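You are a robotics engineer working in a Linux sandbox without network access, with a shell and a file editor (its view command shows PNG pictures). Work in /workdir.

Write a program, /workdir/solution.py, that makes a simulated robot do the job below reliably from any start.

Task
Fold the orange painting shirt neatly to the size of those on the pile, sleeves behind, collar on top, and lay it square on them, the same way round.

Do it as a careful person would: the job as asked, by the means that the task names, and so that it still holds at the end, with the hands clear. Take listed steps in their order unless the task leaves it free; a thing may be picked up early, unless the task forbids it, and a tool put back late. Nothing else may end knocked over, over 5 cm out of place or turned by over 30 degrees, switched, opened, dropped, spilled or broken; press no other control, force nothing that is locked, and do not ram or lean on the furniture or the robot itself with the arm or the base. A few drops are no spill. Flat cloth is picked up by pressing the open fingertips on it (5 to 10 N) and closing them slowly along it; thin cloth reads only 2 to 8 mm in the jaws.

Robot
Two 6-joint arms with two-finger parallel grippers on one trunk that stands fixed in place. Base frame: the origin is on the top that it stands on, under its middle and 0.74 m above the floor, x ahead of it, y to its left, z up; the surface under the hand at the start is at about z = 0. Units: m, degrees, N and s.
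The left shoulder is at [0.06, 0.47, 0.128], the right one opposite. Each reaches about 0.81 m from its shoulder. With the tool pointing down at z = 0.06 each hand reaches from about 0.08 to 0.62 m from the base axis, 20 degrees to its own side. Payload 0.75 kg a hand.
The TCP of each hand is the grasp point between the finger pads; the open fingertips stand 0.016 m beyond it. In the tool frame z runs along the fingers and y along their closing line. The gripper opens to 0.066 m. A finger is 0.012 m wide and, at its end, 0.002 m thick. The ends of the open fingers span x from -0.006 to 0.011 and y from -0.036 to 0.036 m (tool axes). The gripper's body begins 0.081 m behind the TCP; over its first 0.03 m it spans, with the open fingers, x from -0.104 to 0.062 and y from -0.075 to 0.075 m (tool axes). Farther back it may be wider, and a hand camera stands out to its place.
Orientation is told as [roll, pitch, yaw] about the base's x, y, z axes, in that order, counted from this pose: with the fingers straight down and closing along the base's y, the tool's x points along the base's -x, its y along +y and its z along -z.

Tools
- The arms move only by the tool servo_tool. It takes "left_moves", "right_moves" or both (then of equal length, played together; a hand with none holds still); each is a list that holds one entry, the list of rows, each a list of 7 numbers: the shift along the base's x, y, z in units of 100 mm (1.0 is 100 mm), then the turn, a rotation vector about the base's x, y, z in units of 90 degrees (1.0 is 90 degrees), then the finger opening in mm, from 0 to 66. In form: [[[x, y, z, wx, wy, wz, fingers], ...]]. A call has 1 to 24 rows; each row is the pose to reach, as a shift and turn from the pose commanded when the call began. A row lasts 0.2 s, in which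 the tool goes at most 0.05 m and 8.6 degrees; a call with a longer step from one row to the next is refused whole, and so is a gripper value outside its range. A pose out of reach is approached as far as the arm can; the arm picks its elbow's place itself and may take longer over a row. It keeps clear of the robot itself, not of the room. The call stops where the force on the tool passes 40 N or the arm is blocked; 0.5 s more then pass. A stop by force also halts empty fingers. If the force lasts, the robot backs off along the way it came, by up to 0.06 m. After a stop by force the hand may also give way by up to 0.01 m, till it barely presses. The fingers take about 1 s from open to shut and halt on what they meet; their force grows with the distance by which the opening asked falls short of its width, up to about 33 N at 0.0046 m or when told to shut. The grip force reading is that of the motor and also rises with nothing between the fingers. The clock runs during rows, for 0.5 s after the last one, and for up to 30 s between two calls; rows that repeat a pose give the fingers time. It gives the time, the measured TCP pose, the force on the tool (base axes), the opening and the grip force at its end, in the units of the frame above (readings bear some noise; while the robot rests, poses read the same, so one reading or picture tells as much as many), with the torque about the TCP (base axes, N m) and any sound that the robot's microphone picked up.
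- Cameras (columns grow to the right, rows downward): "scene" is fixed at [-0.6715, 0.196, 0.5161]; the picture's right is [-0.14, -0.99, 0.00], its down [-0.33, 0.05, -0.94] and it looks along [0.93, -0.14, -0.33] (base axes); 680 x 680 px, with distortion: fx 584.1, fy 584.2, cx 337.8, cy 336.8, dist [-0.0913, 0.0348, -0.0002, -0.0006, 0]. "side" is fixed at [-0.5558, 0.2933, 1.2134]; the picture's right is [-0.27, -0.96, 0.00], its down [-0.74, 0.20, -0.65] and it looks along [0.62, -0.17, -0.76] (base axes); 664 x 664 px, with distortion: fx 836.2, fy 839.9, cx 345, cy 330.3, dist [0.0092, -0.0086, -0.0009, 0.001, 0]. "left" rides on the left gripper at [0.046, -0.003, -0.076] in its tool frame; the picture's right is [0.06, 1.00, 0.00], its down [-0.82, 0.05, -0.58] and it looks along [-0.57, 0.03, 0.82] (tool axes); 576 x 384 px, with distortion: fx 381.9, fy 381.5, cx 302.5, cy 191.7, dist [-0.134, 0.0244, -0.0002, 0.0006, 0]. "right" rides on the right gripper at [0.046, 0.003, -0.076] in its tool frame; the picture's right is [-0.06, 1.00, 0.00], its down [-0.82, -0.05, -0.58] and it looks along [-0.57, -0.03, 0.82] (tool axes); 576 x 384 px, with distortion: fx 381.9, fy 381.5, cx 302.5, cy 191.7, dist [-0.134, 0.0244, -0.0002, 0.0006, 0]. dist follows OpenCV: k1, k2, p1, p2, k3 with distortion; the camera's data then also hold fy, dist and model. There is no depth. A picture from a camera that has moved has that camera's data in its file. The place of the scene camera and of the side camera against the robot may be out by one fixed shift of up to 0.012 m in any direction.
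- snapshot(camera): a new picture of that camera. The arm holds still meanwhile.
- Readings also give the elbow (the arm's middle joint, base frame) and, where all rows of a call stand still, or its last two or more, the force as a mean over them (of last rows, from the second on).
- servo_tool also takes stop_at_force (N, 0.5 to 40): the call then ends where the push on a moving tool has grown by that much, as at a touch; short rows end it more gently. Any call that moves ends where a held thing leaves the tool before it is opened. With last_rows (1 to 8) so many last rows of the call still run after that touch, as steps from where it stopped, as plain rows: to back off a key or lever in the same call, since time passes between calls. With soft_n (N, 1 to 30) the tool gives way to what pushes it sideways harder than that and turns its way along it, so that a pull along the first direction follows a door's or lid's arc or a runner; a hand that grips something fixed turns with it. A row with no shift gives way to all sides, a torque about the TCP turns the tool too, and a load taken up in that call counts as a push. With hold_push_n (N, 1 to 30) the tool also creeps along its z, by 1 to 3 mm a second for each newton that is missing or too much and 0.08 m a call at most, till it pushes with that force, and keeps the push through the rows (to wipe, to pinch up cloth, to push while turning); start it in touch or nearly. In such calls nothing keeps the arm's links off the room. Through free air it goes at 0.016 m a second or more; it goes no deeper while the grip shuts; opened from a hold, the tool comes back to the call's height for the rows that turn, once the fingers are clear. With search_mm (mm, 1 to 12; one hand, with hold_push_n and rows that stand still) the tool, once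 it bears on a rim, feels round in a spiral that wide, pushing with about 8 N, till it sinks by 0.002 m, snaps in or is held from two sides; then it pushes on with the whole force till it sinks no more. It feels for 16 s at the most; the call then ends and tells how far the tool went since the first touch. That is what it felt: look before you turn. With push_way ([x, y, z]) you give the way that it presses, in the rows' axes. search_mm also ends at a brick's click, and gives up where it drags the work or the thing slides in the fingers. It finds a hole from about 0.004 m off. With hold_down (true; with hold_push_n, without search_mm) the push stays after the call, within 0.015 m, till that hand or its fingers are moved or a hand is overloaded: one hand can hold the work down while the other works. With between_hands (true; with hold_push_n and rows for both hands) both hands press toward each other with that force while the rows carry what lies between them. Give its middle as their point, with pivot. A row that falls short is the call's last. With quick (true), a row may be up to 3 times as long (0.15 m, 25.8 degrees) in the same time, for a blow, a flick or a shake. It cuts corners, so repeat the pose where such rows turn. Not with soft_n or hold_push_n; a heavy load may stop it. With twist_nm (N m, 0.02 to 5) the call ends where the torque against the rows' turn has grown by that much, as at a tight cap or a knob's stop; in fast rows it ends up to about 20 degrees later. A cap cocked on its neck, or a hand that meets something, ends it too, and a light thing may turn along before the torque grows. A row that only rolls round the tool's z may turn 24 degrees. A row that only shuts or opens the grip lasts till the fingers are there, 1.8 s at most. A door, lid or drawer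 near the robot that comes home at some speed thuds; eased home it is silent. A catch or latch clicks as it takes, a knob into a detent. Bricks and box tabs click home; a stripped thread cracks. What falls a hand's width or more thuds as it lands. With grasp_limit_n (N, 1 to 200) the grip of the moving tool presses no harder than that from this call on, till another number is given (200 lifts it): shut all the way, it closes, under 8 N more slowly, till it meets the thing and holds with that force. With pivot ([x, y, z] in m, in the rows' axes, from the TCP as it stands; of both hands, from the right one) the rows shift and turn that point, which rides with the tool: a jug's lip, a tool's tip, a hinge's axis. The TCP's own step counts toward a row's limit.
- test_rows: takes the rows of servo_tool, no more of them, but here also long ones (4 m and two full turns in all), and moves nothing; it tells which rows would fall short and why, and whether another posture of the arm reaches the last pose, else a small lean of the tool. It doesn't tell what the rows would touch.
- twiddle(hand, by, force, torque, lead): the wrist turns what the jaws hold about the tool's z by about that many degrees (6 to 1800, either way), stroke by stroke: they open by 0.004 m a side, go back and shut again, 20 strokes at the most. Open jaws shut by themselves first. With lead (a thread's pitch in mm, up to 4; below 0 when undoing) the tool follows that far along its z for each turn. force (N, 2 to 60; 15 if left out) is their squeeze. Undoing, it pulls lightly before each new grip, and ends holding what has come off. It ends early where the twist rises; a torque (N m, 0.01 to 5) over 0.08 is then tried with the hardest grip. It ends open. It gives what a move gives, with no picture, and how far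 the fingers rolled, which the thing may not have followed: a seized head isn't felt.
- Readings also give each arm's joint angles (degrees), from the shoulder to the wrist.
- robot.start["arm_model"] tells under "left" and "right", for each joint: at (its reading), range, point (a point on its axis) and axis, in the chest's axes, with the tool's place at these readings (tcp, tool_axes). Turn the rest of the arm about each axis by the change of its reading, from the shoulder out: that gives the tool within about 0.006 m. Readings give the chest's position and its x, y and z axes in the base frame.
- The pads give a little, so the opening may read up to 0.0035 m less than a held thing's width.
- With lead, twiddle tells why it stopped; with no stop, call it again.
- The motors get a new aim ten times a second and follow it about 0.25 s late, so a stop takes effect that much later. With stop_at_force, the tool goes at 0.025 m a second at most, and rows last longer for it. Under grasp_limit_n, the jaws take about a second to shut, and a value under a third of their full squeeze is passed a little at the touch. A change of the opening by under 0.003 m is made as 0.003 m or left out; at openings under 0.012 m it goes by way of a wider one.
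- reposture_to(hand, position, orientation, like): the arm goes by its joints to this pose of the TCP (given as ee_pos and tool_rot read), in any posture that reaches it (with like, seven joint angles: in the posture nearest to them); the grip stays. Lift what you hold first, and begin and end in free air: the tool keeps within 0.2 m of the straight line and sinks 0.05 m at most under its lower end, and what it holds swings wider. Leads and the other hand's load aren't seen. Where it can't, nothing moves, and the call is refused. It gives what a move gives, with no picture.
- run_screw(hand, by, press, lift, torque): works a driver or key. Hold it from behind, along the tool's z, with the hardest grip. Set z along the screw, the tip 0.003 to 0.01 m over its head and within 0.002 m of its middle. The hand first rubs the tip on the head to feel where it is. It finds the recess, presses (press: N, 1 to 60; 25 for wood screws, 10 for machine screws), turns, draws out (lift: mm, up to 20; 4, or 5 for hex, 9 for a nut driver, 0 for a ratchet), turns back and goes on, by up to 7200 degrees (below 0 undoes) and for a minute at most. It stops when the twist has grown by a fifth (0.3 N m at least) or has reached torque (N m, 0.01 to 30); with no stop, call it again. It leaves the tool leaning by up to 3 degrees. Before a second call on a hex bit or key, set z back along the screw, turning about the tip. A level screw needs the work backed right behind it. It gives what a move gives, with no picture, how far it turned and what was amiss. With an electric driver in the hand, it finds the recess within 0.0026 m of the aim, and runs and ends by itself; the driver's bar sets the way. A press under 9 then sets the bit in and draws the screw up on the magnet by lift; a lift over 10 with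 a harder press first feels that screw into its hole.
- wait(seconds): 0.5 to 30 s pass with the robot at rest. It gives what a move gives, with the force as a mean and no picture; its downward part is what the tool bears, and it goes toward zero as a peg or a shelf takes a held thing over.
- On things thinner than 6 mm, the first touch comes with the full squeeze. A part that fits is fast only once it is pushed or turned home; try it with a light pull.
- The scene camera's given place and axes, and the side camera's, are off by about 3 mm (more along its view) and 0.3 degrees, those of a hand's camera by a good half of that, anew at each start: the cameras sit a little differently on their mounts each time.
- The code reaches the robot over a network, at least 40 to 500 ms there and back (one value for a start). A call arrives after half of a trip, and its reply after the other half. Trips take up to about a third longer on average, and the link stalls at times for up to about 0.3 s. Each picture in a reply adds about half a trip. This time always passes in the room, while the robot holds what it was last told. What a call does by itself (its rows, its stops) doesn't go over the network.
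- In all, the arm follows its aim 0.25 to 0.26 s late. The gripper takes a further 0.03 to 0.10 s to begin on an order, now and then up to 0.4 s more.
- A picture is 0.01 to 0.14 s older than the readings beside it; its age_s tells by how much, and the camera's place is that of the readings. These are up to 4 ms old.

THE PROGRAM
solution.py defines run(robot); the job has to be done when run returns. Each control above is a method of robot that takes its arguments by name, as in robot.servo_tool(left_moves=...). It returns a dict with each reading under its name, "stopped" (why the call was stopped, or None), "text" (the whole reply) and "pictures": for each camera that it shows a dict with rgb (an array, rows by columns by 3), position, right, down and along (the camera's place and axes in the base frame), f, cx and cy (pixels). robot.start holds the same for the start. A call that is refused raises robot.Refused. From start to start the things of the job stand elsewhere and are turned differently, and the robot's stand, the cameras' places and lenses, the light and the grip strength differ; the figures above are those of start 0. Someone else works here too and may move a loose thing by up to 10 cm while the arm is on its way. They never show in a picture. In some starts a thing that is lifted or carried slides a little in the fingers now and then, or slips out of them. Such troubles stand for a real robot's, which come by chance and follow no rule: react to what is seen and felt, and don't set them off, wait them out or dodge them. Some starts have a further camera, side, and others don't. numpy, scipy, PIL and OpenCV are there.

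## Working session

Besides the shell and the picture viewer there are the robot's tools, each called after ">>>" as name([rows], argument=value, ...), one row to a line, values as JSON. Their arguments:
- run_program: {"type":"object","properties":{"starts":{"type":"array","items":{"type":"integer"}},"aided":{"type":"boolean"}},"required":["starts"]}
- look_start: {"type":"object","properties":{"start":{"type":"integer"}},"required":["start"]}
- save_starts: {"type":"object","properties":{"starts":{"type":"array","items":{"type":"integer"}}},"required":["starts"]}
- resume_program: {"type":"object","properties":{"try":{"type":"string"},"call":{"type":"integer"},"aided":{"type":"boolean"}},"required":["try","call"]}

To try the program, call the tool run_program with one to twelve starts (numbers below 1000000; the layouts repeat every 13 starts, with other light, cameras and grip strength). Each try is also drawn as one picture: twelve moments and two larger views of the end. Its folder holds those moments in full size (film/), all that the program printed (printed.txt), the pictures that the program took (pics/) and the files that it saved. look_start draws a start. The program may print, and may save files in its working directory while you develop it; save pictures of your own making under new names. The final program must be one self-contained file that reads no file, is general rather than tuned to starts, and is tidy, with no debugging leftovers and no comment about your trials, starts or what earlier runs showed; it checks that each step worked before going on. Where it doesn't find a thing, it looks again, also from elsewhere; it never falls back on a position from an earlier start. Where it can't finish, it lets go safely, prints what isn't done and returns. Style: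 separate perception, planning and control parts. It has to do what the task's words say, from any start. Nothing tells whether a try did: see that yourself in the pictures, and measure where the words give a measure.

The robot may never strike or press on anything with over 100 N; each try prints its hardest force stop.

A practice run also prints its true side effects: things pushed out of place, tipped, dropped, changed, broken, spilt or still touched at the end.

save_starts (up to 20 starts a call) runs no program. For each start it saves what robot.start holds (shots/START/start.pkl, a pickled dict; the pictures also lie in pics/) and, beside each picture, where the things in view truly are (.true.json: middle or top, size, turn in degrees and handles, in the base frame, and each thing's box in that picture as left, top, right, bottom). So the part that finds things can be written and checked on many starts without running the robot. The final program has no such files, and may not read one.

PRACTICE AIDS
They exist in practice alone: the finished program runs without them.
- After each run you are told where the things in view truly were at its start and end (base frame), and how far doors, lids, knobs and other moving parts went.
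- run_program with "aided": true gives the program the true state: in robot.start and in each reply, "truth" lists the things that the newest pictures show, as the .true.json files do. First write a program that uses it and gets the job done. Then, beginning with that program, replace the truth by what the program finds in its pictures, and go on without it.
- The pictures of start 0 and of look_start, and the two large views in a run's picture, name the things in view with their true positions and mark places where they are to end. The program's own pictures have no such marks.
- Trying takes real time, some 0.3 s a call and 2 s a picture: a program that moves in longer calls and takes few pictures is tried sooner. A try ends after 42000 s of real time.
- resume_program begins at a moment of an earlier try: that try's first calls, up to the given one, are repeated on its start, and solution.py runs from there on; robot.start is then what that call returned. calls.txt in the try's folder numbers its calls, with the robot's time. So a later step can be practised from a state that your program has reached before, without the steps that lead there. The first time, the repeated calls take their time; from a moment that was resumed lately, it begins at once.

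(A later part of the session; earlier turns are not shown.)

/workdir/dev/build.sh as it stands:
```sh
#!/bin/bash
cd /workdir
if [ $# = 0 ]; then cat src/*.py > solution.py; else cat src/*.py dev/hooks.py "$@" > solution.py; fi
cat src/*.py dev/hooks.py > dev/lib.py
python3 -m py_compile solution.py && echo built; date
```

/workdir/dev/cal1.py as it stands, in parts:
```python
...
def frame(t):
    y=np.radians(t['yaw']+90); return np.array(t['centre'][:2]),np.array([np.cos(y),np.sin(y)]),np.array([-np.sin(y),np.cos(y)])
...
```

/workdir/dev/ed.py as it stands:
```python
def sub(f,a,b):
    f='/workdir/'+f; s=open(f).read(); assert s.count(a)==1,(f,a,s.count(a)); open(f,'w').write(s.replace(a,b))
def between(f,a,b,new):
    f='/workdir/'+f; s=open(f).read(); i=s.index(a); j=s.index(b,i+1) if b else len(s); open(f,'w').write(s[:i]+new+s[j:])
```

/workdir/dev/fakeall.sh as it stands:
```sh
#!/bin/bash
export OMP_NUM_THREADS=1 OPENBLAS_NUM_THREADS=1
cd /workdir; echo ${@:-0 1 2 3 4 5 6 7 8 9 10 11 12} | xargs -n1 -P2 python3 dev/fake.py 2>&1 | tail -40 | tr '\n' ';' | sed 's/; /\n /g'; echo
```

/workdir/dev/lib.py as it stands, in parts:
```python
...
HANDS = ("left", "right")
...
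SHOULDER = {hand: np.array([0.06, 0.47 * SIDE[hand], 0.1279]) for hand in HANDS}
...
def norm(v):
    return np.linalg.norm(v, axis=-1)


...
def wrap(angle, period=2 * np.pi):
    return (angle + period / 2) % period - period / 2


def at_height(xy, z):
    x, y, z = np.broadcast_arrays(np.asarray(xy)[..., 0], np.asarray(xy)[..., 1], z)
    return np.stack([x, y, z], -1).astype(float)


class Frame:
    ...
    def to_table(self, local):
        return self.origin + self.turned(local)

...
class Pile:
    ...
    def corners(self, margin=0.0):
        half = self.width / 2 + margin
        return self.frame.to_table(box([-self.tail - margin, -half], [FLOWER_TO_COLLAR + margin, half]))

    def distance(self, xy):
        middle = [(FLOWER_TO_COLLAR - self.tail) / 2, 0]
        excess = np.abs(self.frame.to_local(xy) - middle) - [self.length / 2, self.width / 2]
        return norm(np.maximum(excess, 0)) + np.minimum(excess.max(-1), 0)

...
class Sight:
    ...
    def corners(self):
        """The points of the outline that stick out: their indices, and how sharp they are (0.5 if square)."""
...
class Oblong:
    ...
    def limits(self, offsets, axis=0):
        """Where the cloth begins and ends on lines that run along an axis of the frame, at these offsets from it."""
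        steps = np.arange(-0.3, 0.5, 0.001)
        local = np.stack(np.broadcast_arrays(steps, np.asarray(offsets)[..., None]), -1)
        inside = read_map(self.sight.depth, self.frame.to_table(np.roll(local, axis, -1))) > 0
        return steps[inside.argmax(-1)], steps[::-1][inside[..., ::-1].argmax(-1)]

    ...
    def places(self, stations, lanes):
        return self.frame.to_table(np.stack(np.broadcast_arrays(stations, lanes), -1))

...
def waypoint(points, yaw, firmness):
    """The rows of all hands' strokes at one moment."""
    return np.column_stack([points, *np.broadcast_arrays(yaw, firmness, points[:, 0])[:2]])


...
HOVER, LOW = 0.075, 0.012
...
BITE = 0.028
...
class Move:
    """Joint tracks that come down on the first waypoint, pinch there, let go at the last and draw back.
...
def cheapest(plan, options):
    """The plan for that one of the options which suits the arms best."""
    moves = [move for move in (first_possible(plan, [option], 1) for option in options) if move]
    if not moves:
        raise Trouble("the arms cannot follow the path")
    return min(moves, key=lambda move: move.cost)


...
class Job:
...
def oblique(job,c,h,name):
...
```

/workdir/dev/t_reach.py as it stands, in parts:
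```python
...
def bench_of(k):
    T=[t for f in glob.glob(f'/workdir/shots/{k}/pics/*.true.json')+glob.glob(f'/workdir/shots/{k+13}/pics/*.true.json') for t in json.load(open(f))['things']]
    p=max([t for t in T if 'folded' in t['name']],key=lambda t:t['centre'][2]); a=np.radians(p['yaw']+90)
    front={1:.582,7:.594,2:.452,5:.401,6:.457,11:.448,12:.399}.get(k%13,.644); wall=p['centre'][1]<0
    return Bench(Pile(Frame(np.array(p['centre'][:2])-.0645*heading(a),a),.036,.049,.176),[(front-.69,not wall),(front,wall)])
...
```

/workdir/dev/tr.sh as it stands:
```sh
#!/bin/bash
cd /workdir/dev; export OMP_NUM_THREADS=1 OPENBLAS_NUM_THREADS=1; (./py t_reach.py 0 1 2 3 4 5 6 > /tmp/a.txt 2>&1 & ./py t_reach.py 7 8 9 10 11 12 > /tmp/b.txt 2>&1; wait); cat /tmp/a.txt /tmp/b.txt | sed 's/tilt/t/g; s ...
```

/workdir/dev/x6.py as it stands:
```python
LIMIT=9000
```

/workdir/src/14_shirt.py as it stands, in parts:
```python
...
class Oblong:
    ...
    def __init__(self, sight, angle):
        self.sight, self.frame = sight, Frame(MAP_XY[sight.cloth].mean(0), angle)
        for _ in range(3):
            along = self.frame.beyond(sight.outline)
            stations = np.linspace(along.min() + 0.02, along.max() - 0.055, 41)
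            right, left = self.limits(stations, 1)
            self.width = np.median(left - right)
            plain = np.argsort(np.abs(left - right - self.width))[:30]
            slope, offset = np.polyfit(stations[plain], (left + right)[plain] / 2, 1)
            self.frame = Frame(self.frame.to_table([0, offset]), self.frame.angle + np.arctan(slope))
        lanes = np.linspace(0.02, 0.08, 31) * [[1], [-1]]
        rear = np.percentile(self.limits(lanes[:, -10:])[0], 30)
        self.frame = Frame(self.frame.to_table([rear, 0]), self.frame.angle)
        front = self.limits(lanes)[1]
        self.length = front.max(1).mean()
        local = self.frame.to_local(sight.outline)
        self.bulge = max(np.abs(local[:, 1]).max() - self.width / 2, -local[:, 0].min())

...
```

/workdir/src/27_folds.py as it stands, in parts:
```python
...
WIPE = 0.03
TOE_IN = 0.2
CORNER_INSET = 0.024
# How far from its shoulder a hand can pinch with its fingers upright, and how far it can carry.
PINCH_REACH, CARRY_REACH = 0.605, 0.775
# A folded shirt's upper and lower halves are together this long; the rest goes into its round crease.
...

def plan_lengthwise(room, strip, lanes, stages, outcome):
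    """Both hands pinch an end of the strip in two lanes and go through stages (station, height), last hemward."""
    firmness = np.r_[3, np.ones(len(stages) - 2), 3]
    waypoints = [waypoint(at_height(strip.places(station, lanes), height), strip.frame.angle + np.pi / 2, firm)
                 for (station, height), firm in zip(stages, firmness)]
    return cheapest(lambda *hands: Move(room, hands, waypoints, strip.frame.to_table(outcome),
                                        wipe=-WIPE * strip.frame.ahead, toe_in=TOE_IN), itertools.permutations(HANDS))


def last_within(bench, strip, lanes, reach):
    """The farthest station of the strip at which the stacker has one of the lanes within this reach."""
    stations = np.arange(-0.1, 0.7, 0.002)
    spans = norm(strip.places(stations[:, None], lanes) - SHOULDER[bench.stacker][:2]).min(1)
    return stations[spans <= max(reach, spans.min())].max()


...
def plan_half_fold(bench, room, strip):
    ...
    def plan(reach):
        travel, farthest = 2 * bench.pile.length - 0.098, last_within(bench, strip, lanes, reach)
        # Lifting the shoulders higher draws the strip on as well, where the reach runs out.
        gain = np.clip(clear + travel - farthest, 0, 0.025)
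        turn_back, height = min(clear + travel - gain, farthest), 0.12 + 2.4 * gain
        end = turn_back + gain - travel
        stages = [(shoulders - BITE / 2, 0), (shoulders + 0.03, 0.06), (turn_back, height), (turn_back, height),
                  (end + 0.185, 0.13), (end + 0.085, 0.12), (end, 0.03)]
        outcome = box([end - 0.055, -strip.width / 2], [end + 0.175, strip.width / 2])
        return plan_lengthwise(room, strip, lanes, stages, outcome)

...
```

```bash
cd /workdir && cat dev/hooks.py dev/fake.py dev/ed.py dev/py; time dev/tr.sh
```

```text
# ---------------- dev hooks
import pickle, time, os, re, traceback
np.set_printoptions(precision=4, suppress=True, linewidth=220)
class Dev:
    calls=0; truth=None; state={}; f=None; t0=time.time()
def log(*a):
    if Dev.f is None: Dev.f=open('log.txt','a')
    print(*a,file=Dev.f,flush=True)
def shirt_truth():
    return next((t for t in Dev.truth or [] if 'painting' in t['name']),None)
def start_no(): return int(re.search(r'start(\d+)',os.getcwd()).group(1))
class Proxy:
    def __init__(s,r): s.r=r; s.start=r.start; s.Refused=r.Refused; Dev.truth=r.start.get('truth')
    def __getattr__(s,n):
        def f(**k):
            o=getattr(s.r,n)(**k); Dev.calls+=1
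            if o.get('truth') and any('painting' in t['name'] for t in o['truth']): Dev.truth=o['truth']
            return o
        return f
def save_state(arms):
    d={k:v for k,v in arms.__dict__.items() if k not in('robot','room')}; d['room']=dict(arms.room.__dict__)
    pickle.dump((d,Dev.state),open(f'd/st{Dev.calls:03d}.pkl','wb'))
def load_arms(robot,path):
    d,Dev.state=pickle.load(open(path,'rb')); a=Arms.__new__(Arms); a.__dict__.update(d); a.room=Room(); a.room.__dict__.update(d['room']); a.robot=robot
    Dev.calls=int(re.search(r'st(\d+)\.pkl',path).group(1)); return a
_send,_view=Arms.send,Arms.view
def send(self,tracks,openings,quick):
    try: _send(self,tracks,openings,quick)
    finally:
        o=self.reply
        x=[l for l in o['text'].split('\n') if not l.startswith(('left_','right_','clock','chest','left joints','right joints'))]
        for h in tracks:
            log(f"#{Dev.calls} t={o['clock']:.1f} r={time.time()-Dev.t0:.0f} {h[0]} n={len(tracks[h])}{'q' if quick else ''} tip",self.tip(h).round(3),'err',((self.tip(h,True)-self.tip(h))*1e3).round(1),'q',np.degrees(self.posture[h]).round().astype(int),'F',o[h+'_wrist_force'],'w',round(o[h+'_grip_width']*1e3,1),o[h+'_finger_force'],o['stopped'] or '',x or '')
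        save_state(self)
def view(self,camera):
    v=_view(self,camera); d=dict(v.__dict__); d['rgb']=cv2.imencode('.png',v.rgb)[1]; d['truth']=Dev.truth
    pickle.dump(d,open(f'd/v{Dev.calls:03d}_{camera}.pkl','wb')); t=shirt_truth(); v.no=Dev.calls
    log(f'#{Dev.calls} view {camera}',*([t['own_corners'],t['neck'],t['lies_open'],t['top_z'],'C',t['corners']] if t else []))
    if hasattr(self,'mount'): save_state(self)
    return v
Arms.send,Arms.view=send,view
def show(rgb,name,marks=(),polys=()):
    a=cv2.resize(rgb,None,fx=2,fy=2,interpolation=cv2.INTER_LINEAR)
    for p in polys: cv2.polylines(a,[np.int32(to_cells(p)[:,::-1]*2+1)],True,(0,255,0),1)
    for m in marks: cv2.circle(a,tuple(np.int32(to_cells(m)[::-1]*2+1).tolist()),4,(0,255,255),-1)
    cv2.imwrite(f'm{Dev.calls:03d}_{name}.jpg',a[::-1,::-1,::-1])
def lie_polys(lie):
    m=lie.depth(MAP_XY)>0
    P=lie.place(around(PATTERN,.004))
    for f in lie.folds: P=np.where(f.beyond(P)[:,None]>0,f.mirror(P),P)
    return [P]
def draw(rgb,marks=(),polys=(),cloth=None,half=.33,z=2):
    a=cv2.resize(rgb,None,fx=z,fy=z,interpolation=cv2.INTER_LINEAR)
    for p in polys: cv2.polylines(a,[np.int32(to_cells(p)[:,::-1]*z+z/2)],True,(0,255,0),1)
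    for m in marks: cv2.circle(a,tuple(np.int32(to_cells(m)[::-1]*z+z/2).tolist()),4,(0,255,255),-1)
    if cloth is not None:
        P=MAP_XY[cloth]; c=np.int32(to_cells((P.min(0)+P.max(0))/2)*z); n=int(half/CELL*z)
        a=np.pad(a,((n,n),(n,n),(0,0)))[c[0]:c[0]+2*n,c[1]:c[1]+2*n]
    return np.ascontiguousarray(a[::-1,::-1,::-1])
os.makedirs('d',exist_ok=True) if 'runs' in os.getcwd() else None

def VAR(name,options,salt=0):
    """balanced choice by start number"""
    import zlib
    k=STARTS.index(start_no()) if start_no() in STARTS else start_no()%12
    p=np.random.default_rng(zlib.crc32(name.encode())+salt).permutation(12); v=options[p[k]%len(options)]; log('VAR',name,v); return v
STARTS=[]; LIMIT=5400
class TimeUp(Exception): pass
def note(sight,name,lie=None,marks=(),polys=()):
    cv2.imwrite(f'm{Dev.calls:03d}_{name}.jpg',draw(sight.rgb,marks,(lie_polys(lie) if lie else [])+list(polys),sight.cloth))
    if lie: log('LIE',name,'misfit',round(lie.misfit(sight)*1e3,1),'lack',round(lie.lack(sight).max()*1e3),lie.frame.origin,round(np.degrees(lie.frame.angle)),'strain',lie.strain.round(3),'folds',len(lie.folds),'print',sight.petals.sum())
_look,_act,_co,_settle,_lg=Job.survey,Job.act,Arms.carry_out,Job.settle_in,Job.let_go
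def look(self,*a,**k):
    s=_look(self,*a,**k); Dev.state.update(bench=self.bench,expected=self.expected,moves=self.moves); save_state(self.arms)
    pickle.dump(([v.no for v in s.views],s.height,pack_bench(self.bench)),open(f'd/look{Dev.calls:03d}.pkl','wb')); return s
def pack_bench(b): p=b.pile; return {**b.__dict__,'pile':(p.frame.origin,p.frame.angle,p.height,p.tail,p.width)}
def unpack_bench(d):
    b=Bench.__new__(Bench); b.__dict__.update(d); p=d['pile']; b.pile=Pile(Frame(*p[:2]),*p[2:]); return b
def save_state(arms):
    d={k:v for k,v in arms.__dict__.items() if k not in('robot','room')}; d['room']=dict(arms.room.__dict__)
    st=dict(Dev.state)
    if 'bench' in st: st['bench']=pack_bench(st['bench'])
    pickle.dump((d,st),open(f'd/st{Dev.calls:03d}.pkl','wb'))
_mi=Move.__init__
def mi(self,*a,**k):
    self.name=[f.name for f in traceback.extract_stack() if f.name.startswith('plan_')][0][5:]; self.waypoints=a[2]
    try: _mi(self,*a,**k)
    except Trouble as e: log('noplan',self.name,e); raise
Move.__init__=mi
def co(self,move,*a):
    if time.time()-Dev.t0>LIMIT: raise TimeUp()
    log('MOVE',move.name,round(move.cost,2),move.count,'from',move.waypoints[0][:,:3].round(3).tolist(),'to',move.waypoints[-1][:,:3].round(3).tolist(),a)
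    r=_co(self,move,*a); log('held',r); Dev.last=move; return r
Arms.carry_out=co
def settle(self):
    _settle(self); b=self.bench; p=b.pile
    log('BENCH',b.back,b.front,b.walls,b.folder,p.corners().mean(0),np.degrees(p.frame.angle),p.height,p.tail,p.width,{h:np.degrees(e[:6]).round(1) for h,e in self.arms.errors.items()})
def lg(self): log('LETGO',traceback.format_exc().split('\n')[-2]); _lg(self)
Job.survey,Job.settle_in,Job.let_go=look,settle,lg
_pc=posture_costs
def posture_costs(hand,stroke,room,other):
    c,q=_pc(hand,stroke,room,other); bad=np.nonzero(~np.isfinite(c).any((1,2)))[0]
    if len(bad): log('blocked',hand,type(other).__name__,bad,stroke.points[bad[0]].round(3))
    return c,q

_ch=Unfolding.choose
def ch(self,sight,lie):
    F=find_flanks(sight); t=shirt_truth()
    def err(f):
        if not t: return -1
        C=np.array(t['own_corners'])[:,:2]; return round(1e3*min(max(norm(f.hem-C[i]),norm(f.cuff-C[j])) for i,j in((0,3),(1,2))))
    log('STATE',self.stage,'misfit',round(lie.misfit(sight)*1e3,1),'lack',round(lie.lack(sight).max()*1e3),'share',round(sight.share(),2),'print',sight.petals.sum(),'flanks',[(round(f.doubt*1e3),err(f)) for f in F[:3]])
    marks=[];name='none'
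    try:
        r=_ch(self,sight,lie)
        if r[1]: marks=r[1].waypoints[0][:,:2]; name=r[1].name[:4]
        return r
    finally:
        if 'runs' in os.getcwd(): note(sight,name+(f'{F[0].doubt*1e3:.0f}' if F else ''),None,marks,lie_polys(lie) if lie.misfit(sight)<.02 else [])
Unfolding.choose=ch
_pi=Arms.pinch
def pi(self,hands,*a):
    try: _pi(self,hands,*a)
    finally:
        o=self.reply
        for h in hands: log(f"#{Dev.calls} t={o['clock']:.1f} PINCH {h[0]}",self.tip(h,True).round(4),'aim',self.tip(h).round(4),'F',o[h+'_wrist_force'],'w',round(o[h+'_grip_width']*1e3,1),o[h+'_finger_force'],o['stopped'] or '')
Arms.pinch=pi
def resumed(robot,run,n):
    job=Job.__new__(Job); job.arms=load_arms(Proxy(robot),f'/workdir/runs/{run:03d}_start{start_no()}/d/st{n:03d}.pkl')
    job.bench=unpack_bench(Dev.state['bench']); Dev.state['bench']=job.bench; job.expected=Dev.state['expected']; job.misses=0; job.moves=Dev.state.get('moves',0); job.stacked=False
    job.cameras={h:job.arms.view(h) for h in HANDS}; job.lookouts={h:Lookouts(v,Room()) for h,v in job.cameras.items()}
    return job
def closeup(v,c,ang,h,name):
    cv2.imwrite(f'm{Dev.calls:03d}_{name}.jpg',v.sample(at_height(Frame(c,ang).to_table(lattice([-.17,-.17],[.17,.17],.0006)),h))[::-1,::-1,::-1])
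def oblique(job,c,h,name):
    arms=job.arms
    for hand in HANDS:
        P=at_height(c,h); places=P+.27*unit(at_height(heading(np.arange(24)*np.pi/12),.6))
        q,pl,_=camera_postures(job.cameras[hand],places,unit(P-places),arms.room)
        pair={hand:q,OTHER[hand]:PARKED}; ok=(gap_between_arms(pair['left'],pair['right'])>.05)&((arm_balls(hand,q)[...,2]-BALL_RADII).min(-1)>.095)
        if not ok.any(): continue
        q=q[ok]; arms.take_up({hand:q[np.argmin(np.abs(q[:,5])+np.abs(q[:,3]))]}); cv2.imwrite(f'm{Dev.calls+1:03d}_{name}.jpg',arms.view(hand).rgb[...,::-1])

_isf=is_flat
def is_flat(sight,lie,ease=0):
    r=_isf(sight,lie,ease)
    if (r or lie.folds) and 'runs' in os.getcwd():
        note(sight,('side' if lie.folds else 'flat')+('' if r else 'BAD'),lie); log('halfwidths',[(-f.beyond(lie.place([[0,0],[.42,0]]))-FOLD_LOSS).round(3) for f in lie.folds])
    return r
def od(o): return f'{o.frame.origin.round(3)} {np.degrees(wrap(o.frame.angle)):.1f} L {o.length:.3f} W {o.width:.3f} bulge {o.bulge:.3f} widths {np.diff(o.limits([.02,o.length/2,o.length-.05],1),axis=0)[0]}'
_pt,_ph,_il,_oh,_st=plan_towing,plan_half_fold,Packet.is_like,overhang,Job.stack
def plan_towing(b,r,s): log('STRIP',od(s)); return _pt(b,r,s)
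def plan_half_fold(b,r,s):
    log('TOWED',od(s))
    if 'runs' in os.getcwd(): note(s.sight,'towed',polys=[s.frame.to_table(s.corners())])
    return _ph(b,r,s)
def il(s,pile,ease):
    r=_il(s,pile,ease); Dev.packet=s; log('PACKET',r,od(s),'flower',s.frame.to_local(s.chest.origin),'collar',s.frame.to_local(s.collar),'nape',read_map(s.sight.leeway,s.collar-.013*s.chest.ahead).round(3))
    if 'runs' in os.getcwd(): closeup(s.sight.views[0],s.frame.to_table([.115,0]),s.frame.angle,.018,'packet'+('' if r else 'BAD'))
    return r
Packet.is_like=il
def overhang(v,pile):
    r=_oh(v,pile); c=find_chest(v,pile.height+PACKET_HEIGHT,pile.frame.origin); f=Dev.packet.frame_with(c); T=place_on_pile(pile,Dev.packet)
    log('TOP overhang',round(r,3),'shift',T.to_local(f.to_table([.11,0]))-[.11,0],'turn',np.degrees(wrap(f.angle-T.angle)).round(1),'gaps',np.abs(pile.frame.to_local(f.to_table(Dev.packet.corners()))-pile.frame.to_local(pile.corners())).max().round(3))
    closeup(v,pile.corners().mean(0),pile.frame.angle,pile.height+.02,'piled'); return r
_run=run
def run(robot):
    try: _run(Proxy(robot))
    except TimeUp: print('dev time limit')
"""kinematic stand-in for the robot with painted pictures and scripted cloth, to catch crashes before a run"""
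import sys,os,pickle,json,numpy as np,shutil,cv2,glob,time
from scipy.spatial.transform import Rotation as Ro
k=int(sys.argv[1]); st=pickle.load(open(f'/workdir/shots/{k}/start.pkl','rb')); T=[t for f in glob.glob(f'/workdir/shots/{k}/pics/*.true.json')+glob.glob(f'/workdir/shots/{k+13}/pics/*.true.json') for t in json.load(open(f))['things']]
d=f'/tmp/runs/fake_start{k}'; shutil.rmtree(d,ignore_errors=True); os.makedirs(d); os.chdir(d)
sys.path.insert(0,'/workdir'); import solution as S
from solution import Frame,box,heading,norm,at_height
p=max([t for t in T if 'folded' in t['name']],key=lambda t:t['centre'][2]); a=np.radians(p['yaw']+90); PILE=Frame(np.array(p['centre'][:2])-.0645*heading(a),a)
heap=np.array([t for t in T if 'painting' in t['name']][0]['centre'][:2]); side=-np.sign(p['centre'][1])
front={1:.6,7:.59,2:.455,5:.4,6:.47,11:.46,12:.4}.get(k%13,.645)
def fill(im,P,c): cv2.fillPoly(im,[np.int32((S.to_cells(P)[:,::-1]*2+.5)*8)],c,cv2.LINE_AA,3)
OR=(190,95,55,255)
def flower(im,f,cut=-.056):
    fill(im,f.to_table(box([cut,-.06],[.056,.06])),(225,220,205,255)); t=np.arange(16)*np.pi/8
    fill(im,f.to_table(heading(t)*np.tile([.047,.027],8)[:,None]),(80,85,158,255)); fill(im,f.to_table(heading(t)*.011),(230,170,40,255))
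base=np.full((980,1320,4),(195,195,185,255),np.uint8)
fill(base,box([front,-1],[1,1]),(150,143,140,255) if side>0 else (60,58,55,255)); fill(base,box([-1,-1],[front-.7,1]),(150,143,140,255) if side<0 else (60,58,55,255))
top=np.zeros_like(base); fill(top,PILE.to_table(box([-.04,-.089],[.173,.089])),OR); flower(top,PILE,-.04)
class W: last=None; im=None; frame=None; folds=[]; n=0; h=.036
def world():
    m=getattr(S.Dev,'last',None)
    if W.im is not None and m is W.last: return W.im
    W.last=m; W.im=im=base.copy()
    def paint(lie): im[cv2.resize((lie.depth(S.MAP_XY)>0).astype(np.uint8),None,fx=2,fy=2)>0]=OR
    if m is None: t=np.arange(9)*.7; fill(im,heap+heading(t+k)*np.array([.13,.09,.1,.08,.11,.09,.1,.11,.08])[:,None],OR)
    elif m.name=='drawing_out':
        o=m.outcome; f=Frame((o[1]+o[2])/2,S.bearing(o[1]-o[0])); fill(im,f.to_table([[.01,0],[-.15,.07],[-.38,.06],[-.46,0],[-.36,-.07],[-.15,-.07]]),OR)
    elif m.name=='stretching':
        A,B=m.waypoints[-1][:,:2]; n=S.unit((A+B)/2-m.outcome.mean(0)); sg=np.sign(S.across(A-B)@n)
        n=sg*S.unit(S.across(A-B)); h,c=S.HEM_CORNER*[1,-sg],S.CUFF_TOP*[1,sg]; ang=S.bearing(A-B)-S.bearing(c-h); paint(S.Lie(Frame(Frame(B,ang).to_table(-h),ang),[Frame(A+.006*n,S.bearing(n))]))
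    elif m.name=='spreading':
        o=m.outcome; W.frame=Frame((o[0]+o[-1])/2,S.bearing(o[8]-(o[0]+o[-1])/2)); W.folds=[]; paint(S.Lie(W.frame)); W.n+=1
        if W.n==1: flower(im,Frame(W.frame.to_table([.267,0]),W.frame.angle))
    elif m.name=='side_fold':
        sg=np.sign(W.frame.to_local(m.waypoints[0][0,:2])[1]); W.folds.append(S.side_fold(S.Lie(W.frame),sg,.176)); paint(S.Lie(W.frame,W.folds))
    elif m.name=='towing': fill(im,m.outcome,OR)
    elif m.name.startswith('half'):
        o=m.outcome; f=Frame((o[1]+o[2])/2,S.bearing(o[0]-o[1])); f=Frame(f.to_table([.064,0]),f.angle); fill(im,f.to_table(box([-.064,-.09],[.161,.09])),OR); flower(im,f)
    else: W.h=.07
    return im
RAYS={}
def render(p):
    key=p['rgb'].shape
    if key not in RAYS:
        px=np.stack(np.meshgrid(np.arange(key[1]),np.arange(key[0])),-1).reshape(-1,1,2).astype(np.float32)
        u=cv2.undistortPoints(px,np.array([[p['f'],0,p['cx']],[0,p['fy'],p['cy']],[0,0,1]]),np.array(p['dist'],float)); RAYS[key]=at_height(u.reshape(*key[:2],2),1)
    r=RAYS[key]@np.array([p['right'],p['down'],p['along']]); c=np.array(p['position']); w=world()
    def at(im,z): return cv2.remap(im,np.float32(S.to_cells(c+r*((z-c[2])/np.minimum(r[...,2:],-1e-3)))[...,::-1]*2+.5),None,cv2.INTER_LINEAR,borderMode=cv2.BORDER_REPLICATE)
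    a,b=at(w,.002),at(top,W.h); return np.where(b[...,3:]>250,b[...,:3],a[...,:3])
class R:
    start=st; Refused=ValueError; t=0
    P={h:np.array(st[h+'_ee_pos']) for h in S.HANDS}; A={h:Ro.from_euler('xyz',st[h+'_tool_rot'],degrees=True).as_matrix()@S.TOOL_DOWN for h in S.HANDS}
    P0=dict(P);A0=dict(A);last={k:v for k,v in st.items() if k!='pictures'}; rng=np.random.default_rng(k)
    def servo_tool(s,**k):
        o=dict(s.last); o['stopped']=None; cut=None
        shut=[h for h in S.HANDS if h+'_moves' in k and k[h+'_moves'][0][0][6]==0 and o[h+'_grip_width']>0]
        if shut and s.rng.random()<float(os.environ.get('SLIP',0)): cut=1+s.rng.integers(sum(r[6]==0 for r in k[shut[0]+'_moves'][0]))
        for h in S.HANDS:
            if h+'_moves' in k:
                r=np.array(k[h+'_moves'][0]);n=len(r);assert n<=24 and np.isfinite(r).all() and 0<=r[:,6].min() and r[:,6].max()<=66
                z=np.vstack([np.zeros(7),r]); f=3 if k.get('quick') else 1; Q=Ro.from_rotvec(z[:,3:6]*np.pi/2)
                assert norm(np.diff(z[:,:3],axis=0)).max()<=.5*f and (Q[1:]*Q[:-1].inv()).magnitude().max()<np.radians(8.6*f)
                r=r[:cut]; s.P[h]=s.P[h]+r[-1,:3]/10; s.A[h]=Ro.from_rotvec(r[-1,3:6]*np.pi/2).as_matrix()@s.A[h]
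                q=S.joints_for(h,s.P[h],s.A[h])[0]
                o[h+'_ee_pos']=s.P[h];o[h+'_tool_rot']=Ro.from_matrix(s.A[h]@S.TOOL_DOWN).as_euler('xyz',degrees=True);o[h+'_grip_width']=max(r[-1,6]/1e3,.003)
        if cut: o['stopped']='slip'; o[shut[s.rng.integers(len(shut))]+'_grip_width']=0.
        s.t+=n*.2+.8;o['clock']=s.t;s.last=o;return o
    def reposture_to(s,**k): return s.last
    def snapshot(s,camera):
        p=dict(st['pictures'][camera]);s.t+=.2
        if camera in s.P:
            M=s.A[camera]@s.A0[camera].T;p['position']=s.P[camera]+M@(p['position']-s.P0[camera])
            for a in('right','down','along'):p[a]=M@p[a]
            p['rgb']=render(p)
        return {'pictures':{camera:p}}
S.LIMIT=int(os.environ.get('LIMIT',70))
S.sag=lambda hand,q: 0*q
t=time.time(); S.run(R()); print(k,'ok',round(time.time()-t))
def sub(f,a,b):
    f='/workdir/'+f; s=open(f).read(); assert s.count(a)==1,(f,a,s.count(a)); open(f,'w').write(s.replace(a,b))
def between(f,a,b,new):
    f='/workdir/'+f; s=open(f).read(); i=s.index(a); j=s.index(b,i+1) if b else len(s); open(f,'w').write(s[:i]+new+s[j:])
#!/bin/bash
rm -f /workdir/v/a.png; PYTHONPATH=$PYTHONPATH:/workdir/dev exec python3 "$@"
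  
0 lay [ .28 -0.02] 95.0   the arms cannot follow the path  
1 lay [ .22 -0.1 ] 90.0   the arms cannot follow the path  
2 lay [0.22 .08] -95.0  tow .22 2.21 | r .55 t11 .75 t62 tw-41 | l .47 t16 .31 t16  fold h .12 gap .025 .13 | l .58 t11 .41 t6 | r .41 t16 .58 t16  carry .19 | r .52 t12 .66 t29 | l .49 t41 .21 t12  clear .02  back .87 | r .66 t45 tw-20 .52 t15 | l .21 t11 .49 t32 tw-7  
3 lay [ .22 -0.12] 90.0  tow .19 2.39 | r .43 t16 .29 t16 | l .58 t11 .75 t62 tw39  fold h .12 gap .019 .08 | l .43 t16 .63 t21 | r .58 t11 .36 t6  carry 1.13 | l .60 t14 .72 t48 | r .39 t27 tw10 .31 t12  clear .01   the left hand cannot follow the path  
4 lay [ .22 -0.08] 90.0  tow .23 2.33 | r .46 t21 .29 t16 | l .54 t8 .75 t62 tw39  fold h .16 gap .027 .14 | l .43 t16 .55 t16 | r .58 t11 .45 t2  carry 1.29 | l .53 t15 .71 t44 tw-10 | r .49 t27 .26 t15  clear .04  back 2.26 | l .71 t44 .53 t18 tw10 | r .26 t11 .49 t22  
5 lay [0.22 .06] -95.0  tow .24 2.21 | r .53 t7 .75 t62 tw-41 | l .48 t21 .31 t16  fold h .12 gap .009 .12 | l .58 t3 .40 t11 | r .41 t11 .58 t12  carry .46 | r .54 t11 .65 t28 | l .50 t41 .18 t30 tw7  clear .03  back .81 | r .65 t23 .54 t16 tw7 | l .18 t47 tw-10 .50 t38 tw-7  
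6 lay [0.22 .1 ] -95.0  tow .20 2.20 | r .57 t11 .75 t62 tw-41 | l .45 t16 .31 t16  fold h .12 gap .023 .12 | l .58 t6 .39 t6 | r .41 t16 .59 t17  carry .16 | r .54 t11 .67 t32 | l .47 t37 .19 t19  clear .03  back .66 | r .67 t36 tw17 .54 t12 | l .19 t19 .48 t27 tw-7  
7 lay [ .22 -0.08] 90.0  tow .23 2.33 | r .46 t21 .29 t16 | l .54 t8 .75 t62 tw39  fold h .12 gap .028 .12 | l .43 t11 .57 t11 | r .58 t26 .43 t26  carry 1.08 | l .54 t14 .65 t24 | r .47 t31 .24 t14 tw-10  clear .02  back 2.45 | l .65 t35 tw-17 .54 t15 | r .24 t12 .47 t25  
8 lay [ .22 -0.12] 90.0  tow .19 2.39 | r .43 t16 .29 t16 | l .58 t11 .75 t62 tw39  fold h .12 gap .023 .08 | l .43 t16 .62 t19 | r .58 t11 .37 t6  carry 1.12 | l .59 t14 .71 t43 | r .40 t27 .28 t20 tw-10  clear .02  back 4.48 | l .71 t50 tw-34 .59 t13 tw50 | r .28 t21 tw-10 .40 t13  
9 lay [ .22 -0.12] 90.0  tow .19 2.39 | r .43 t16 .29 t16 | l .58 t11 .75 t62 tw39  fold h .12 gap .026 .08 | l .43 t16 .61 t18 | r .58 t11 .38 t6  carry 1.20 | l .58 t13 .75 t58 tw-18 | r .41 t27 .24 t13  clear .03  back 2.53 | l .75 t60 tw-20 .58 t9 | r .24 t11 .41 t29 tw-7  
10 lay [ .22 -0.08] 90.0  tow .23 2.33 | r .46 t21 .29 t16 | l .54 t8 .75 t62 tw39  fold h .12 gap .022 .12 | l .43 t11 .57 t11 | r .58 t26 .43 t26  carry 1.18 | l .54 t12 .66 t28 | r .47 t31 .26 t12 tw-20  clear .01  back 2.23 | l .66 t39 tw10 .54 t15 | r .27 t12 .46 t11 tw20  
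11 lay [0.22 .06] -95.0  tow .24 2.21 | r .53 t7 .75 t62 tw-41 | l .48 t21 .31 t16  fold h .12 gap .033 .18 | l .57 t3 .46 t6 | r .41 t11 .51 t11   the left hand cannot follow the path  
12 lay [0.22 .06] -95.0  tow .24 2.21 | r .53 t7 .75 t62 tw-41 | l .48 t21 .31 t16  fold h .12 gap .010 .10 | l .58 t6 .40 t6 | r .41 t11 .58 t12  carry .28 | r .53 t11 .62 t18 | l .49 t37 .20 t26  clear .03  back 3.07 | r .62 t12 .53 t14 | l .20 t21 .51 t19 tw9
real	0m53.083s
user	1m8.425s
sys	0m9.072s
```

```bash
cd /workdir && cat > /tmp/e.py <<'EOF'
from ed import *
between('src/27_folds.py','def plan_lengthwise','def plan_half_fold','''def plan_lengthwise(room, strip, lanes, stages, wipe, outcome):
    """Both hands pinch an end of the strip in two lanes and go through stages (station, height), last hemward."""
    firmness = np.r_[3, np.ones(len(stages) - 2), 3]
    waypoints = [waypoint(at_height(strip.places(station, lanes), height), strip.frame.angle + np.pi / 2, firm)
                 for (station, height), firm in zip(stages, firmness)]
    return cheapest(lambda *hands: Move(room, hands, waypoints, strip.frame.to_table(outcome),
                                        wipe=-wipe * strip.frame.ahead, toe_in=TOE_IN), itertools.permutations(HANDS))


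def stations_within(hand, strip, lanes, reach):
    """The stations of the strip at which a hand has one of the lanes within this reach."""
    stations = np.arange(-0.4, 0.7, 0.002)
    spans = norm(strip.places(stations[:, None], lanes) - SHOULDER[hand][:2]).min(1)
    return stations[spans <= max(reach, spans.min())]


def plan_towing(bench, room, strip):
    """Draw the strip by its hem, over the pile if need be, until both hands can reach its shoulders."""
    lanes = strip.lanes(0.02, CORNER_INSET)
    hem, shoulders = strip.limits(lanes)
    tow = np.clip(shoulders.mean() - stations_within(bench.stacker, strip, lanes, PINCH_REACH).max(),
                  0.05, -stations_within(bench.folder, strip, lanes, LAY_REACH).min())
    landing = bench.pile.height + 0.026 if bench.pile.distance(strip.places(-tow, lanes)).min() < 0.06 else LOW
    stages = [(hem + BITE / 2, 0), (hem + 0.03, 0.08), (hem + 0.05 - tow, 0.09), (hem + 0.02 - tow, landing)]
    return plan_lengthwise(room, strip, lanes, stages, 0.02, strip.corners() - [tow, 0])


''')
sub('src/27_folds.py','''# How far from its shoulder a hand can pinch with its fingers upright, and how far it can carry.
PINCH_REACH, CARRY_REACH = 0.605, 0.775''','''# How far from its shoulder a hand can pinch with its fingers upright, lay cloth down and carry it.
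PINCH_REACH, LAY_REACH, CARRY_REACH = 0.62, 0.77, 0.775''')
sub('src/27_folds.py','last_within(bench, strip, lanes, reach)','stations_within(bench.stacker, strip, lanes, reach).max()')
sub('src/27_folds.py','return plan_lengthwise(room, strip, lanes, stages, outcome)','return plan_lengthwise(room, strip, lanes, stages, WIPE, outcome)')
EOF
dev/py /tmp/e.py; dev/build.sh dev/x6.py; dev/tr.sh; cd dev; V=1 ./py t_reach.py 11; grep "MOVE\|STRIP\|PACKET\|TOP\|PINCH" ../runs/016_start19/log.txt
```

```text
built
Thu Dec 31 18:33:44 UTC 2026
  
0 lay [ .28 -0.02] 95.0  tow .25 .10 | r .55 t16 .38 t16 | l .51 t11 .74 t54 tw-12  fold h .12 gap .020 .12 | l .41 t16 .50 t16 | r .60 t26 .51 t31   the right hand cannot follow the path  
1 lay [ .22 -0.1 ] 90.0  tow .19 .06 | r .44 t16 .30 t16 | l .56 t11 .74 t54 tw-12  fold h .12 gap .025 .13 | l .42 t16 .60 t18 | r .60 t23 .39 t6  carry 1.30 | l .57 t12 .68 t33 | r .41 t29 tw7 .17 t47 tw4  clear .05  back 2.46 | l .68 t41 tw-10 .58 t10 | r .17 t46 .41 t43 tw13  
2 lay [0.22 .08] -95.0  tow .20 .06 | r .55 t11 .74 t54 tw10 | l .47 t16 .32 t16  fold h .12 gap .025 .14 | l .59 t18 .41 t6 | r .40 t16 .58 t16  carry .19 | r .52 t12 .66 t29 | l .49 t41 .21 t12  clear .02  back .87 | r .66 t45 tw-20 .52 t15 | l .21 t11 .49 t32 tw-7  
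3 lay [ .22 -0.12] 90.0  tow .17 .07 | r .43 t16 .30 t16 | l .58 t11 .74 t55 tw-12  fold h .12 gap .019 .14 | l .42 t16 .63 t21 | r .60 t23 .36 t6  carry 1.12 | l .60 t14 .72 t48 | r .39 t27 tw10 .31 t12  clear .01   the left hand cannot follow the path  
4 lay [ .22 -0.08] 90.0  tow .21 .15 | r .46 t21 .30 t16 | l .54 t8 .74 t54 tw-12  fold h .16 gap .027 .20 | l .42 t11 .55 t11 | r .60 t26 .45 t26  carry 1.29 | l .53 t15 .71 t44 tw-10 | r .49 t27 .26 t15  clear .04  back 2.27 | l .71 t44 .53 t18 tw10 | r .26 t11 .49 t22  
5 lay [0.22 .06] -95.0  tow .23 .18 | r .53 t7 .74 t55 tw11 | l .48 t21 .32 t16  fold h .12 gap .012 .10 | l .59 t18 .41 t6 | r .40 t16 .57 t16  carry .43 | r .52 t11 .65 t27 | l .50 t37 .18 t27 tw11  clear .03  back .65 | r .65 t23 .52 t12 | l .18 t38 tw-7 .50 t32 tw-7  
6 lay [0.22 .1 ] -95.0  tow .18 .06 | r .57 t11 .74 t54 tw10 | l .45 t16 .32 t16  fold h .12 gap .024 .16 | l .60 t18 .39 t6 | r .40 t16 .59 t17  carry .16 | r .54 t11 .67 t32 | l .47 t37 .19 t19  clear .03  back .66 | r .67 t36 tw17 .54 t12 | l .19 t17 .48 t27 tw-7  
7 lay [ .22 -0.08] 90.0  tow .21 .15 | r .46 t21 .30 t16 | l .54 t8 .74 t54 tw-12  fold h .12 gap .028 .18 | l .42 t11 .57 t11 | r .60 t26 .43 t26  carry 1.08 | l .54 t14 .65 t24 | r .47 t31 .24 t14 tw-10  clear .02  back 2.45 | l .65 t35 tw-17 .54 t15 | r .24 t12 .47 t25  
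8 lay [ .22 -0.12] 90.0  tow .17 .07 | r .43 t16 .30 t16 | l .58 t11 .74 t55 tw-12  fold h .12 gap .023 .14 | l .42 t16 .62 t19 | r .60 t23 .37 t6  carry 1.12 | l .59 t14 .71 t43 | r .40 t27 .28 t20 tw-10  clear .02  back 4.48 | l .71 t50 tw-34 .59 t13 tw50 | r .28 t21 tw-10 .40 t13  
9 lay [ .22 -0.12] 90.0  tow .17 .07 | r .43 t16 .30 t16 | l .58 t11 .74 t55 tw-12  fold h .12 gap .027 .13 | l .42 t16 .61 t18 | r .60 t23 .38 t6  carry 1.25 | l .58 t12 .75 t59 tw-18 | r .41 t29 .25 t15  clear .03  back 2.60 | l .75 t60 tw-20 .58 t9 | r .24 t11 .41 t29 tw-7  
10 lay [ .22 -0.08] 90.0  tow .21 .15 | r .46 t21 .30 t16 | l .54 t8 .74 t54 tw-12  fold h .13 gap .026 .19 | l .42 t11 .56 t11 | r .60 t26 .44 t26  carry 1.18 | l .54 t15 .66 t28 | r .48 t31 .26 t12 tw-20  clear .01  back 2.24 | l .66 t40 tw10 .54 t17 tw10 | r .27 t12 .46 t11 tw20  
11 lay [0.22 .06] -95.0  tow .23 .18 | r .53 t7 .74 t55 tw11 | l .48 t21 .32 t16  fold h .12 gap .032 .17 | l .59 t4 .46 t6 | r .39 t11 .51 t11   the left hand cannot follow the path  
12 lay [0.22 .06] -95.0  tow .23 .18 | r .53 t7 .74 t55 tw11 | l .48 t21 .32 t16  fold h .12 gap .009 .10 | l .59 t13 .40 t6 | r .40 t11 .58 t12  carry .28 | r .53 t11 .62 t17 | l .49 t37 .20 t26  clear .03  back 3.03 | r .62 t12 .53 t14 | l .20 t21 .51 t19 tw10
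  11 lay [0.22 0.06] -95.0
    STRIP [0.22 0.06] -95.1 L 0.438 W 0.171 bulge 0.005 widths [0.161 0.172 0.179]
  tow 0.23 cost 0.18 n 17 | r r0.53 tilt7 tw0 r0.74 tilt55 tw11 | l r0.48 tilt21 tw-0 r0.32 tilt16 tw-0
    TOWED [0.252 0.065] -111.5 L 0.224 W 0.063 bulge 0.223 widths [0.18  0.186 0.185]
    blocked left Stroke [10 11] [ 0.184 -0.345  0.12 ]
    noplan half_fold the left hand cannot follow the path
  fold h 0.12 gap 0.032 cost 0.17 n 26 | l r0.59 tilt4 tw0 r0.46 tilt6 tw0 | r r0.39 tilt11 tw0 r0.51 tilt11 tw-0
    blocked left Stroke [0 1 2 3 4 5 6 7 8] [ 0.065 -0.445  0.079]
    noplan carrying the left hand cannot follow the path
   the left hand cannot follow the path
STRIP [0.2117 0.1142] -90.2467880505912 0.43100000000000066 0.1917816787278075
MOVE towing 0.06 14 from [[0.279, 0.099, 0.0], [0.144, 0.103, 0.0]] to [[0.28, 0.273, 0.063], [0.144, 0.277, 0.063]] (7,)
#138 t=279.7 PINCH l [0.2787 0.095  0.0061] aim [0.2795 0.0989 0.004 ] F [0.0, -0.7, 8.4] w 4.2 3.7 
#138 t=279.7 PINCH r [0.1467 0.105  0.008 ] aim [0.1437 0.1025 0.004 ] F [-0.1, -3.1, 8.4] w 2.9 28.3 
STRIP [0.2012 0.1468] -92.43054298822948 0.2765000000000005 0.19283948758812647
MOVE collar_fold 0.09 26 from [[0.263, -0.104, 0.0], [0.118, -0.098, 0.0]] to [[0.284, 0.098, 0.03], [0.139, 0.099, 0.03]] (7,)
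#146 t=298.4 PINCH r [ 0.2622 -0.1011  0.0055] aim [ 0.2631 -0.1041  0.004 ] F [-0.5, 1.0, 9.3] w 4.5 28.3 
#146 t=298.4 PINCH l [ 0.1182 -0.1013  0.007 ] aim [ 0.1184 -0.0979  0.004 ] F [0.0, -1.0, 12.7] w 2.2 27.7 
PACKET [[ 0.1938  0.0224]
MOVE carrying 0.17 30 from [[0.142, 0.073, 0.004], [0.278, 0.093, 0.004]] to [[0.182, 0.192, 0.065], [0.174, 0.329, 0.065]] (7,)
#157 t=327.3 PINCH r [0.1472 0.0751 0.0095] aim [0.1422 0.0735 0.008 ] F [0.2, -2.9, 8.2] w 8.3 24.4 
#157 t=327.3 PINCH l [0.2761 0.0909 0.0099] aim [0.2775 0.0929 0.008 ] F [-2.5, 1.5, 8.4] w 7.4 12.3 
TOP (array([0.0266, 0.0029]), np.float64(-1.69229680673158), (np.float64(0.08799999999999997), np.float64(0.17400000000000002)))
```

```bash
cd /workdir && cat > /tmp/e.py <<'EOF'
from ed import *
sub('src/14_shirt.py','''            stations = np.linspace(along.min() + 0.02, along.max() - 0.055, 41)
            right, left = self.limits(stations, 1)
            self.width = np.median(left - right)
            plain = np.argsort(np.abs(left - right - self.width))[:30]
''','''            stations = np.linspace(along.min() + 0.02, along.max() - 0.055, 61)
            apart = sight.bench.pile.distance(self.places(stations[:, None], np.linspace(-0.1, 0.1, 7))).min(1)
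            stations = stations[apart >= min(0.025, np.percentile(apart, 75))]
            right, left = self.limits(stations, 1)
            self.width = np.median(left - right)
            plain = np.argsort(np.abs(left - right - self.width))[:3 * len(stations) // 4]
''')
EOF
dev/py /tmp/e.py; dev/build.sh dev/x6.py; cd dev; V=1 ./py t_reach.py 11 0 1; ./py - <<'EOF'
from t_reach import *
for k in range(13):
    b=bench_of(k); print(k,b.pile.corners().mean(0).round(3),np.degrees(wrap(b.pile.frame.angle)).round(),b.front)
EOF
```

```text
built
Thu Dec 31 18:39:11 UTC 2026
  11 lay [0.22 0.06] -95.0
    STRIP [0.22 0.06] -95.0 L 0.440 W 0.170 bulge 0.006 widths [0.162 0.172 0.178]
  tow 0.22 cost 0.19 n 16 | r r0.53 tilt7 tw0 r0.73 tilt54 tw10 | l r0.48 tilt21 tw-0 r0.32 tilt16 tw-0
    TOWED [0.24  0.282] -95.0 L 0.438 W 0.175 bulge 0.003 widths [0.017 0.171 0.179]
  fold h 0.17 gap 0.028 cost 0.21 n 26 | l r0.60 tilt22 tw0 r0.45 tilt1 tw0 | r r0.40 tilt16 tw-0 r0.53 tilt21 tw-0
  carry cost 0.31 n 27 | r r0.48 tilt26 tw-0 r0.62 tilt17 tw-0 | l r0.54 tilt12 tw0 r0.21 tilt19 tw0
  clear 0.02  back cost 2.36 n 32 | r r0.62 tilt40 tw-1 r0.46 tilt32 tw0 | l r0.21 tilt12 tw0 r0.54 tilt12 tw0
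  0 lay [ 0.28 -0.02] 95.0
    STRIP [ 0.28 -0.02] 95.0 L 0.440 W 0.170 bulge 0.006 widths [0.162 0.172 0.178]
  tow 0.25 cost 0.09 n 17 | r r0.55 tilt16 tw0 r0.38 tilt16 tw0 | l r0.51 tilt11 tw-0 r0.74 tilt54 tw-12
    TOWED [ 0.282 -0.048] 95.0 L 0.215 W 0.176 bulge 0.132 widths [0.172 0.176 0.178]
    blocked right Stroke [10 11] [0.317 0.305 0.18 ]
    noplan half_fold the right hand cannot follow the path
  fold h 0.18 gap -0.013 cost 0.16 n 26 | l r0.43 tilt11 tw0 r0.56 tilt10 tw0 | r r0.62 tilt33 tw-0 r0.47 tilt16 tw-0
  carry cost 1.13 n 29 | l r0.54 tilt14 tw-0 r0.59 tilt12 tw-0 | r r0.51 tilt27 tw0 r0.32 tilt27 tw0
  clear 0.03  back cost 0.28 n 29 | l r0.59 tilt37 tw-0 r0.53 tilt23 tw-7 | r r0.32 tilt11 tw0 r0.50 tilt11 tw0
  1 lay [ 0.22 -0.1 ] 90.0
    STRIP [ 0.22  -0.101] 90.0 L 0.439 W 0.169 bulge 0.006 widths [0.161 0.173 0.181]
  tow 0.19 cost 0.06 n 16 | r r0.44 tilt16 tw-0 r0.30 tilt16 tw-0 | l r0.56 tilt11 tw-0 r0.74 tilt54 tw-12
    TOWED [ 0.22  -0.291] 90.0 L 0.437 W 0.173 bulge 0.004 widths [0.035 0.173 0.181]
    blocked left ndarray [2] [0.154 0.122 0.004]
    noplan half_fold the left hand cannot follow the path
  fold h 0.12 gap 0.024 cost 0.18 n 24 | l r0.42 tilt16 tw0 r0.61 tilt18 tw1 | r r0.60 tilt23 tw1 r0.38 tilt6 tw-0
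  carry cost 1.49 n 29 | l r0.58 tilt12 tw-0 r0.68 tilt33 tw-2 | r r0.41 tilt27 tw10 r0.17 tilt47 tw4
  clear 0.05  back cost 2.69 n 30 | l r0.68 tilt41 tw-10 r0.58 tilt9 tw-0 | r r0.17 tilt46 tw-0 r0.40 tilt45 tw13
0 [ 0.239 -0.158] 7.0 0.644
1 [ 0.134 -0.265] -10.0 0.582
2 [0.212 0.249] 167.0 0.452
3 [ 0.288 -0.3  ] 26.0 0.644
4 [ 0.278 -0.242] -28.0 0.644
5 [0.152 0.252] -146.0 0.401
6 [0.221 0.263] -177.0 0.457
7 [ 0.19  -0.236] 10.0 0.594
8 [ 0.281 -0.279] 10.0 0.644
9 [ 0.277 -0.296] -18.0 0.644
10 [ 0.211 -0.254] 28.0 0.644
11 [0.156 0.209] 167.0 0.448
12 [0.101 0.222] -151.0 0.399
```

```bash
cd /workdir && time dev/fakeall.sh; for k in 0 1 2 3 4 5 6 7 8 9 10 11 12; do echo $k: $(grep -h "^MOVE\|noplan\|LETGO\|^TOP" /tmp/runs/fake_start$k/log.txt | cut -c1-70 | awk '{print $1=="MOVE"? substr($2,1,4) : $0}' | tr '\n' ' ' | cut -c1-400); done
```

```text
The shirt lies on the pile.;0 ok 33;The shirt lies on the pile.;1 ok 35;The shirt lies on the pile.;2 ok 38;The shirt lies on the pile.;3 ok 41;The shirt lies on the pile.;4 ok 40;The shirt lies on the pile.;5 ok 39;The shirt lies on the pile.;6 ok 37;The shirt lies on the pile.;7 ok 40;The shirt lies on the pile.;8 ok 36;The shirt lies on the pile.;9 ok 37;The shirt lies on the pile.;10 ok 36;The shirt lies on the pile.;11 ok 34;The shirt lies on the pile.;12 ok 34;
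0: draw draw stre spre spre side side towi noplan half_fold the right hand cannot follow the path half carr TOP overhang 0.005 shift [-0.0137 0.0053] turn 0.1 gaps 0.016
1: draw draw stre spre spre side side towi half carr TOP overhang 0.005 shift [-0.0118 -0.0033] turn 0.4 gaps 0.013
2: draw draw stre spre spre side side towi half carr TOP overhang 0.005 shift [-0.0133 -0.0009] turn -0.1 gaps 0.015
3: draw draw stre spre spre side side towi noplan half_fold the left hand cannot follow the path half carr TOP overhang 0.004 shift [-0.0141 0.0038] turn 0.7 gaps 0.018
4: draw draw stre spre spre side side towi noplan half_fold the left hand cannot follow the path half carr TOP overhang 0.004 shift [-0.0162 0.0017] turn 0.6 gaps 0.022
5: draw draw stre spre spre side side towi half carr TOP overhang 0.006 shift [-0.0134 -0.0014] turn 0.0 gaps 0.015
6: draw draw stre spre spre side side towi half carr TOP overhang 0.005 shift [-0.0133 -0.0017] turn -0.1 gaps 0.015
7: draw draw stre spre spre side side towi noplan half_fold the left hand cannot follow the path half carr TOP overhang 0.006 shift [-0.0136 0.0015] turn -0.3 gaps 0.016
8: draw draw stre spre spre side side towi noplan half_fold the left hand cannot follow the path half carr TOP overhang 0.005 shift [-0.0148 -0.0036] turn -0.4 gaps 0.018
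9: draw draw stre spre spre side side towi half carr TOP overhang 0.005 shift [-0.0117 -0.0031] turn 0.6 gaps 0.013
10: draw draw stre spre spre side side towi half carr TOP overhang 0.005 shift [-0.0142 -0.0002] turn -0.4 gaps 0.017
11: draw draw stre spre spre side side towi noplan half_fold the right hand cannot follow the path half carr TOP overhang 0.004 shift [-0.0141 -0.0054] turn 0.1 gaps 0.016
12: draw draw stre spre spre side side towi half carr TOP overhang 0.004 shift [-0.0132 -0.004 ] turn -0.1 gaps 0.015
real	4m19.361s
user	6m8.968s
sys	1m2.010s
```

```bash
cd /workdir && cat > dev/x6.py <<'EOF'
LIMIT=9000
_stack=Job.stack
def stack(self):
    _stack(self); pile=self.bench.pile
    try: oblique(self,pile.corners().mean(0),pile.height+.02,'ob')
    except Trouble: pass
Job.stack=stack
EOF
dev/build.sh dev/x6.py; SLIP=0.1 dev/fakeall.sh 0 2 5 9
```

```text
built
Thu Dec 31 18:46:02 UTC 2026
The shirt lies on the pile.;2 ok 38;The shirt lies on the pile.;0 ok 50;The shirt lies on the pile.;9 ok 40;The shirt lies on the pile.;5 ok 54;
```

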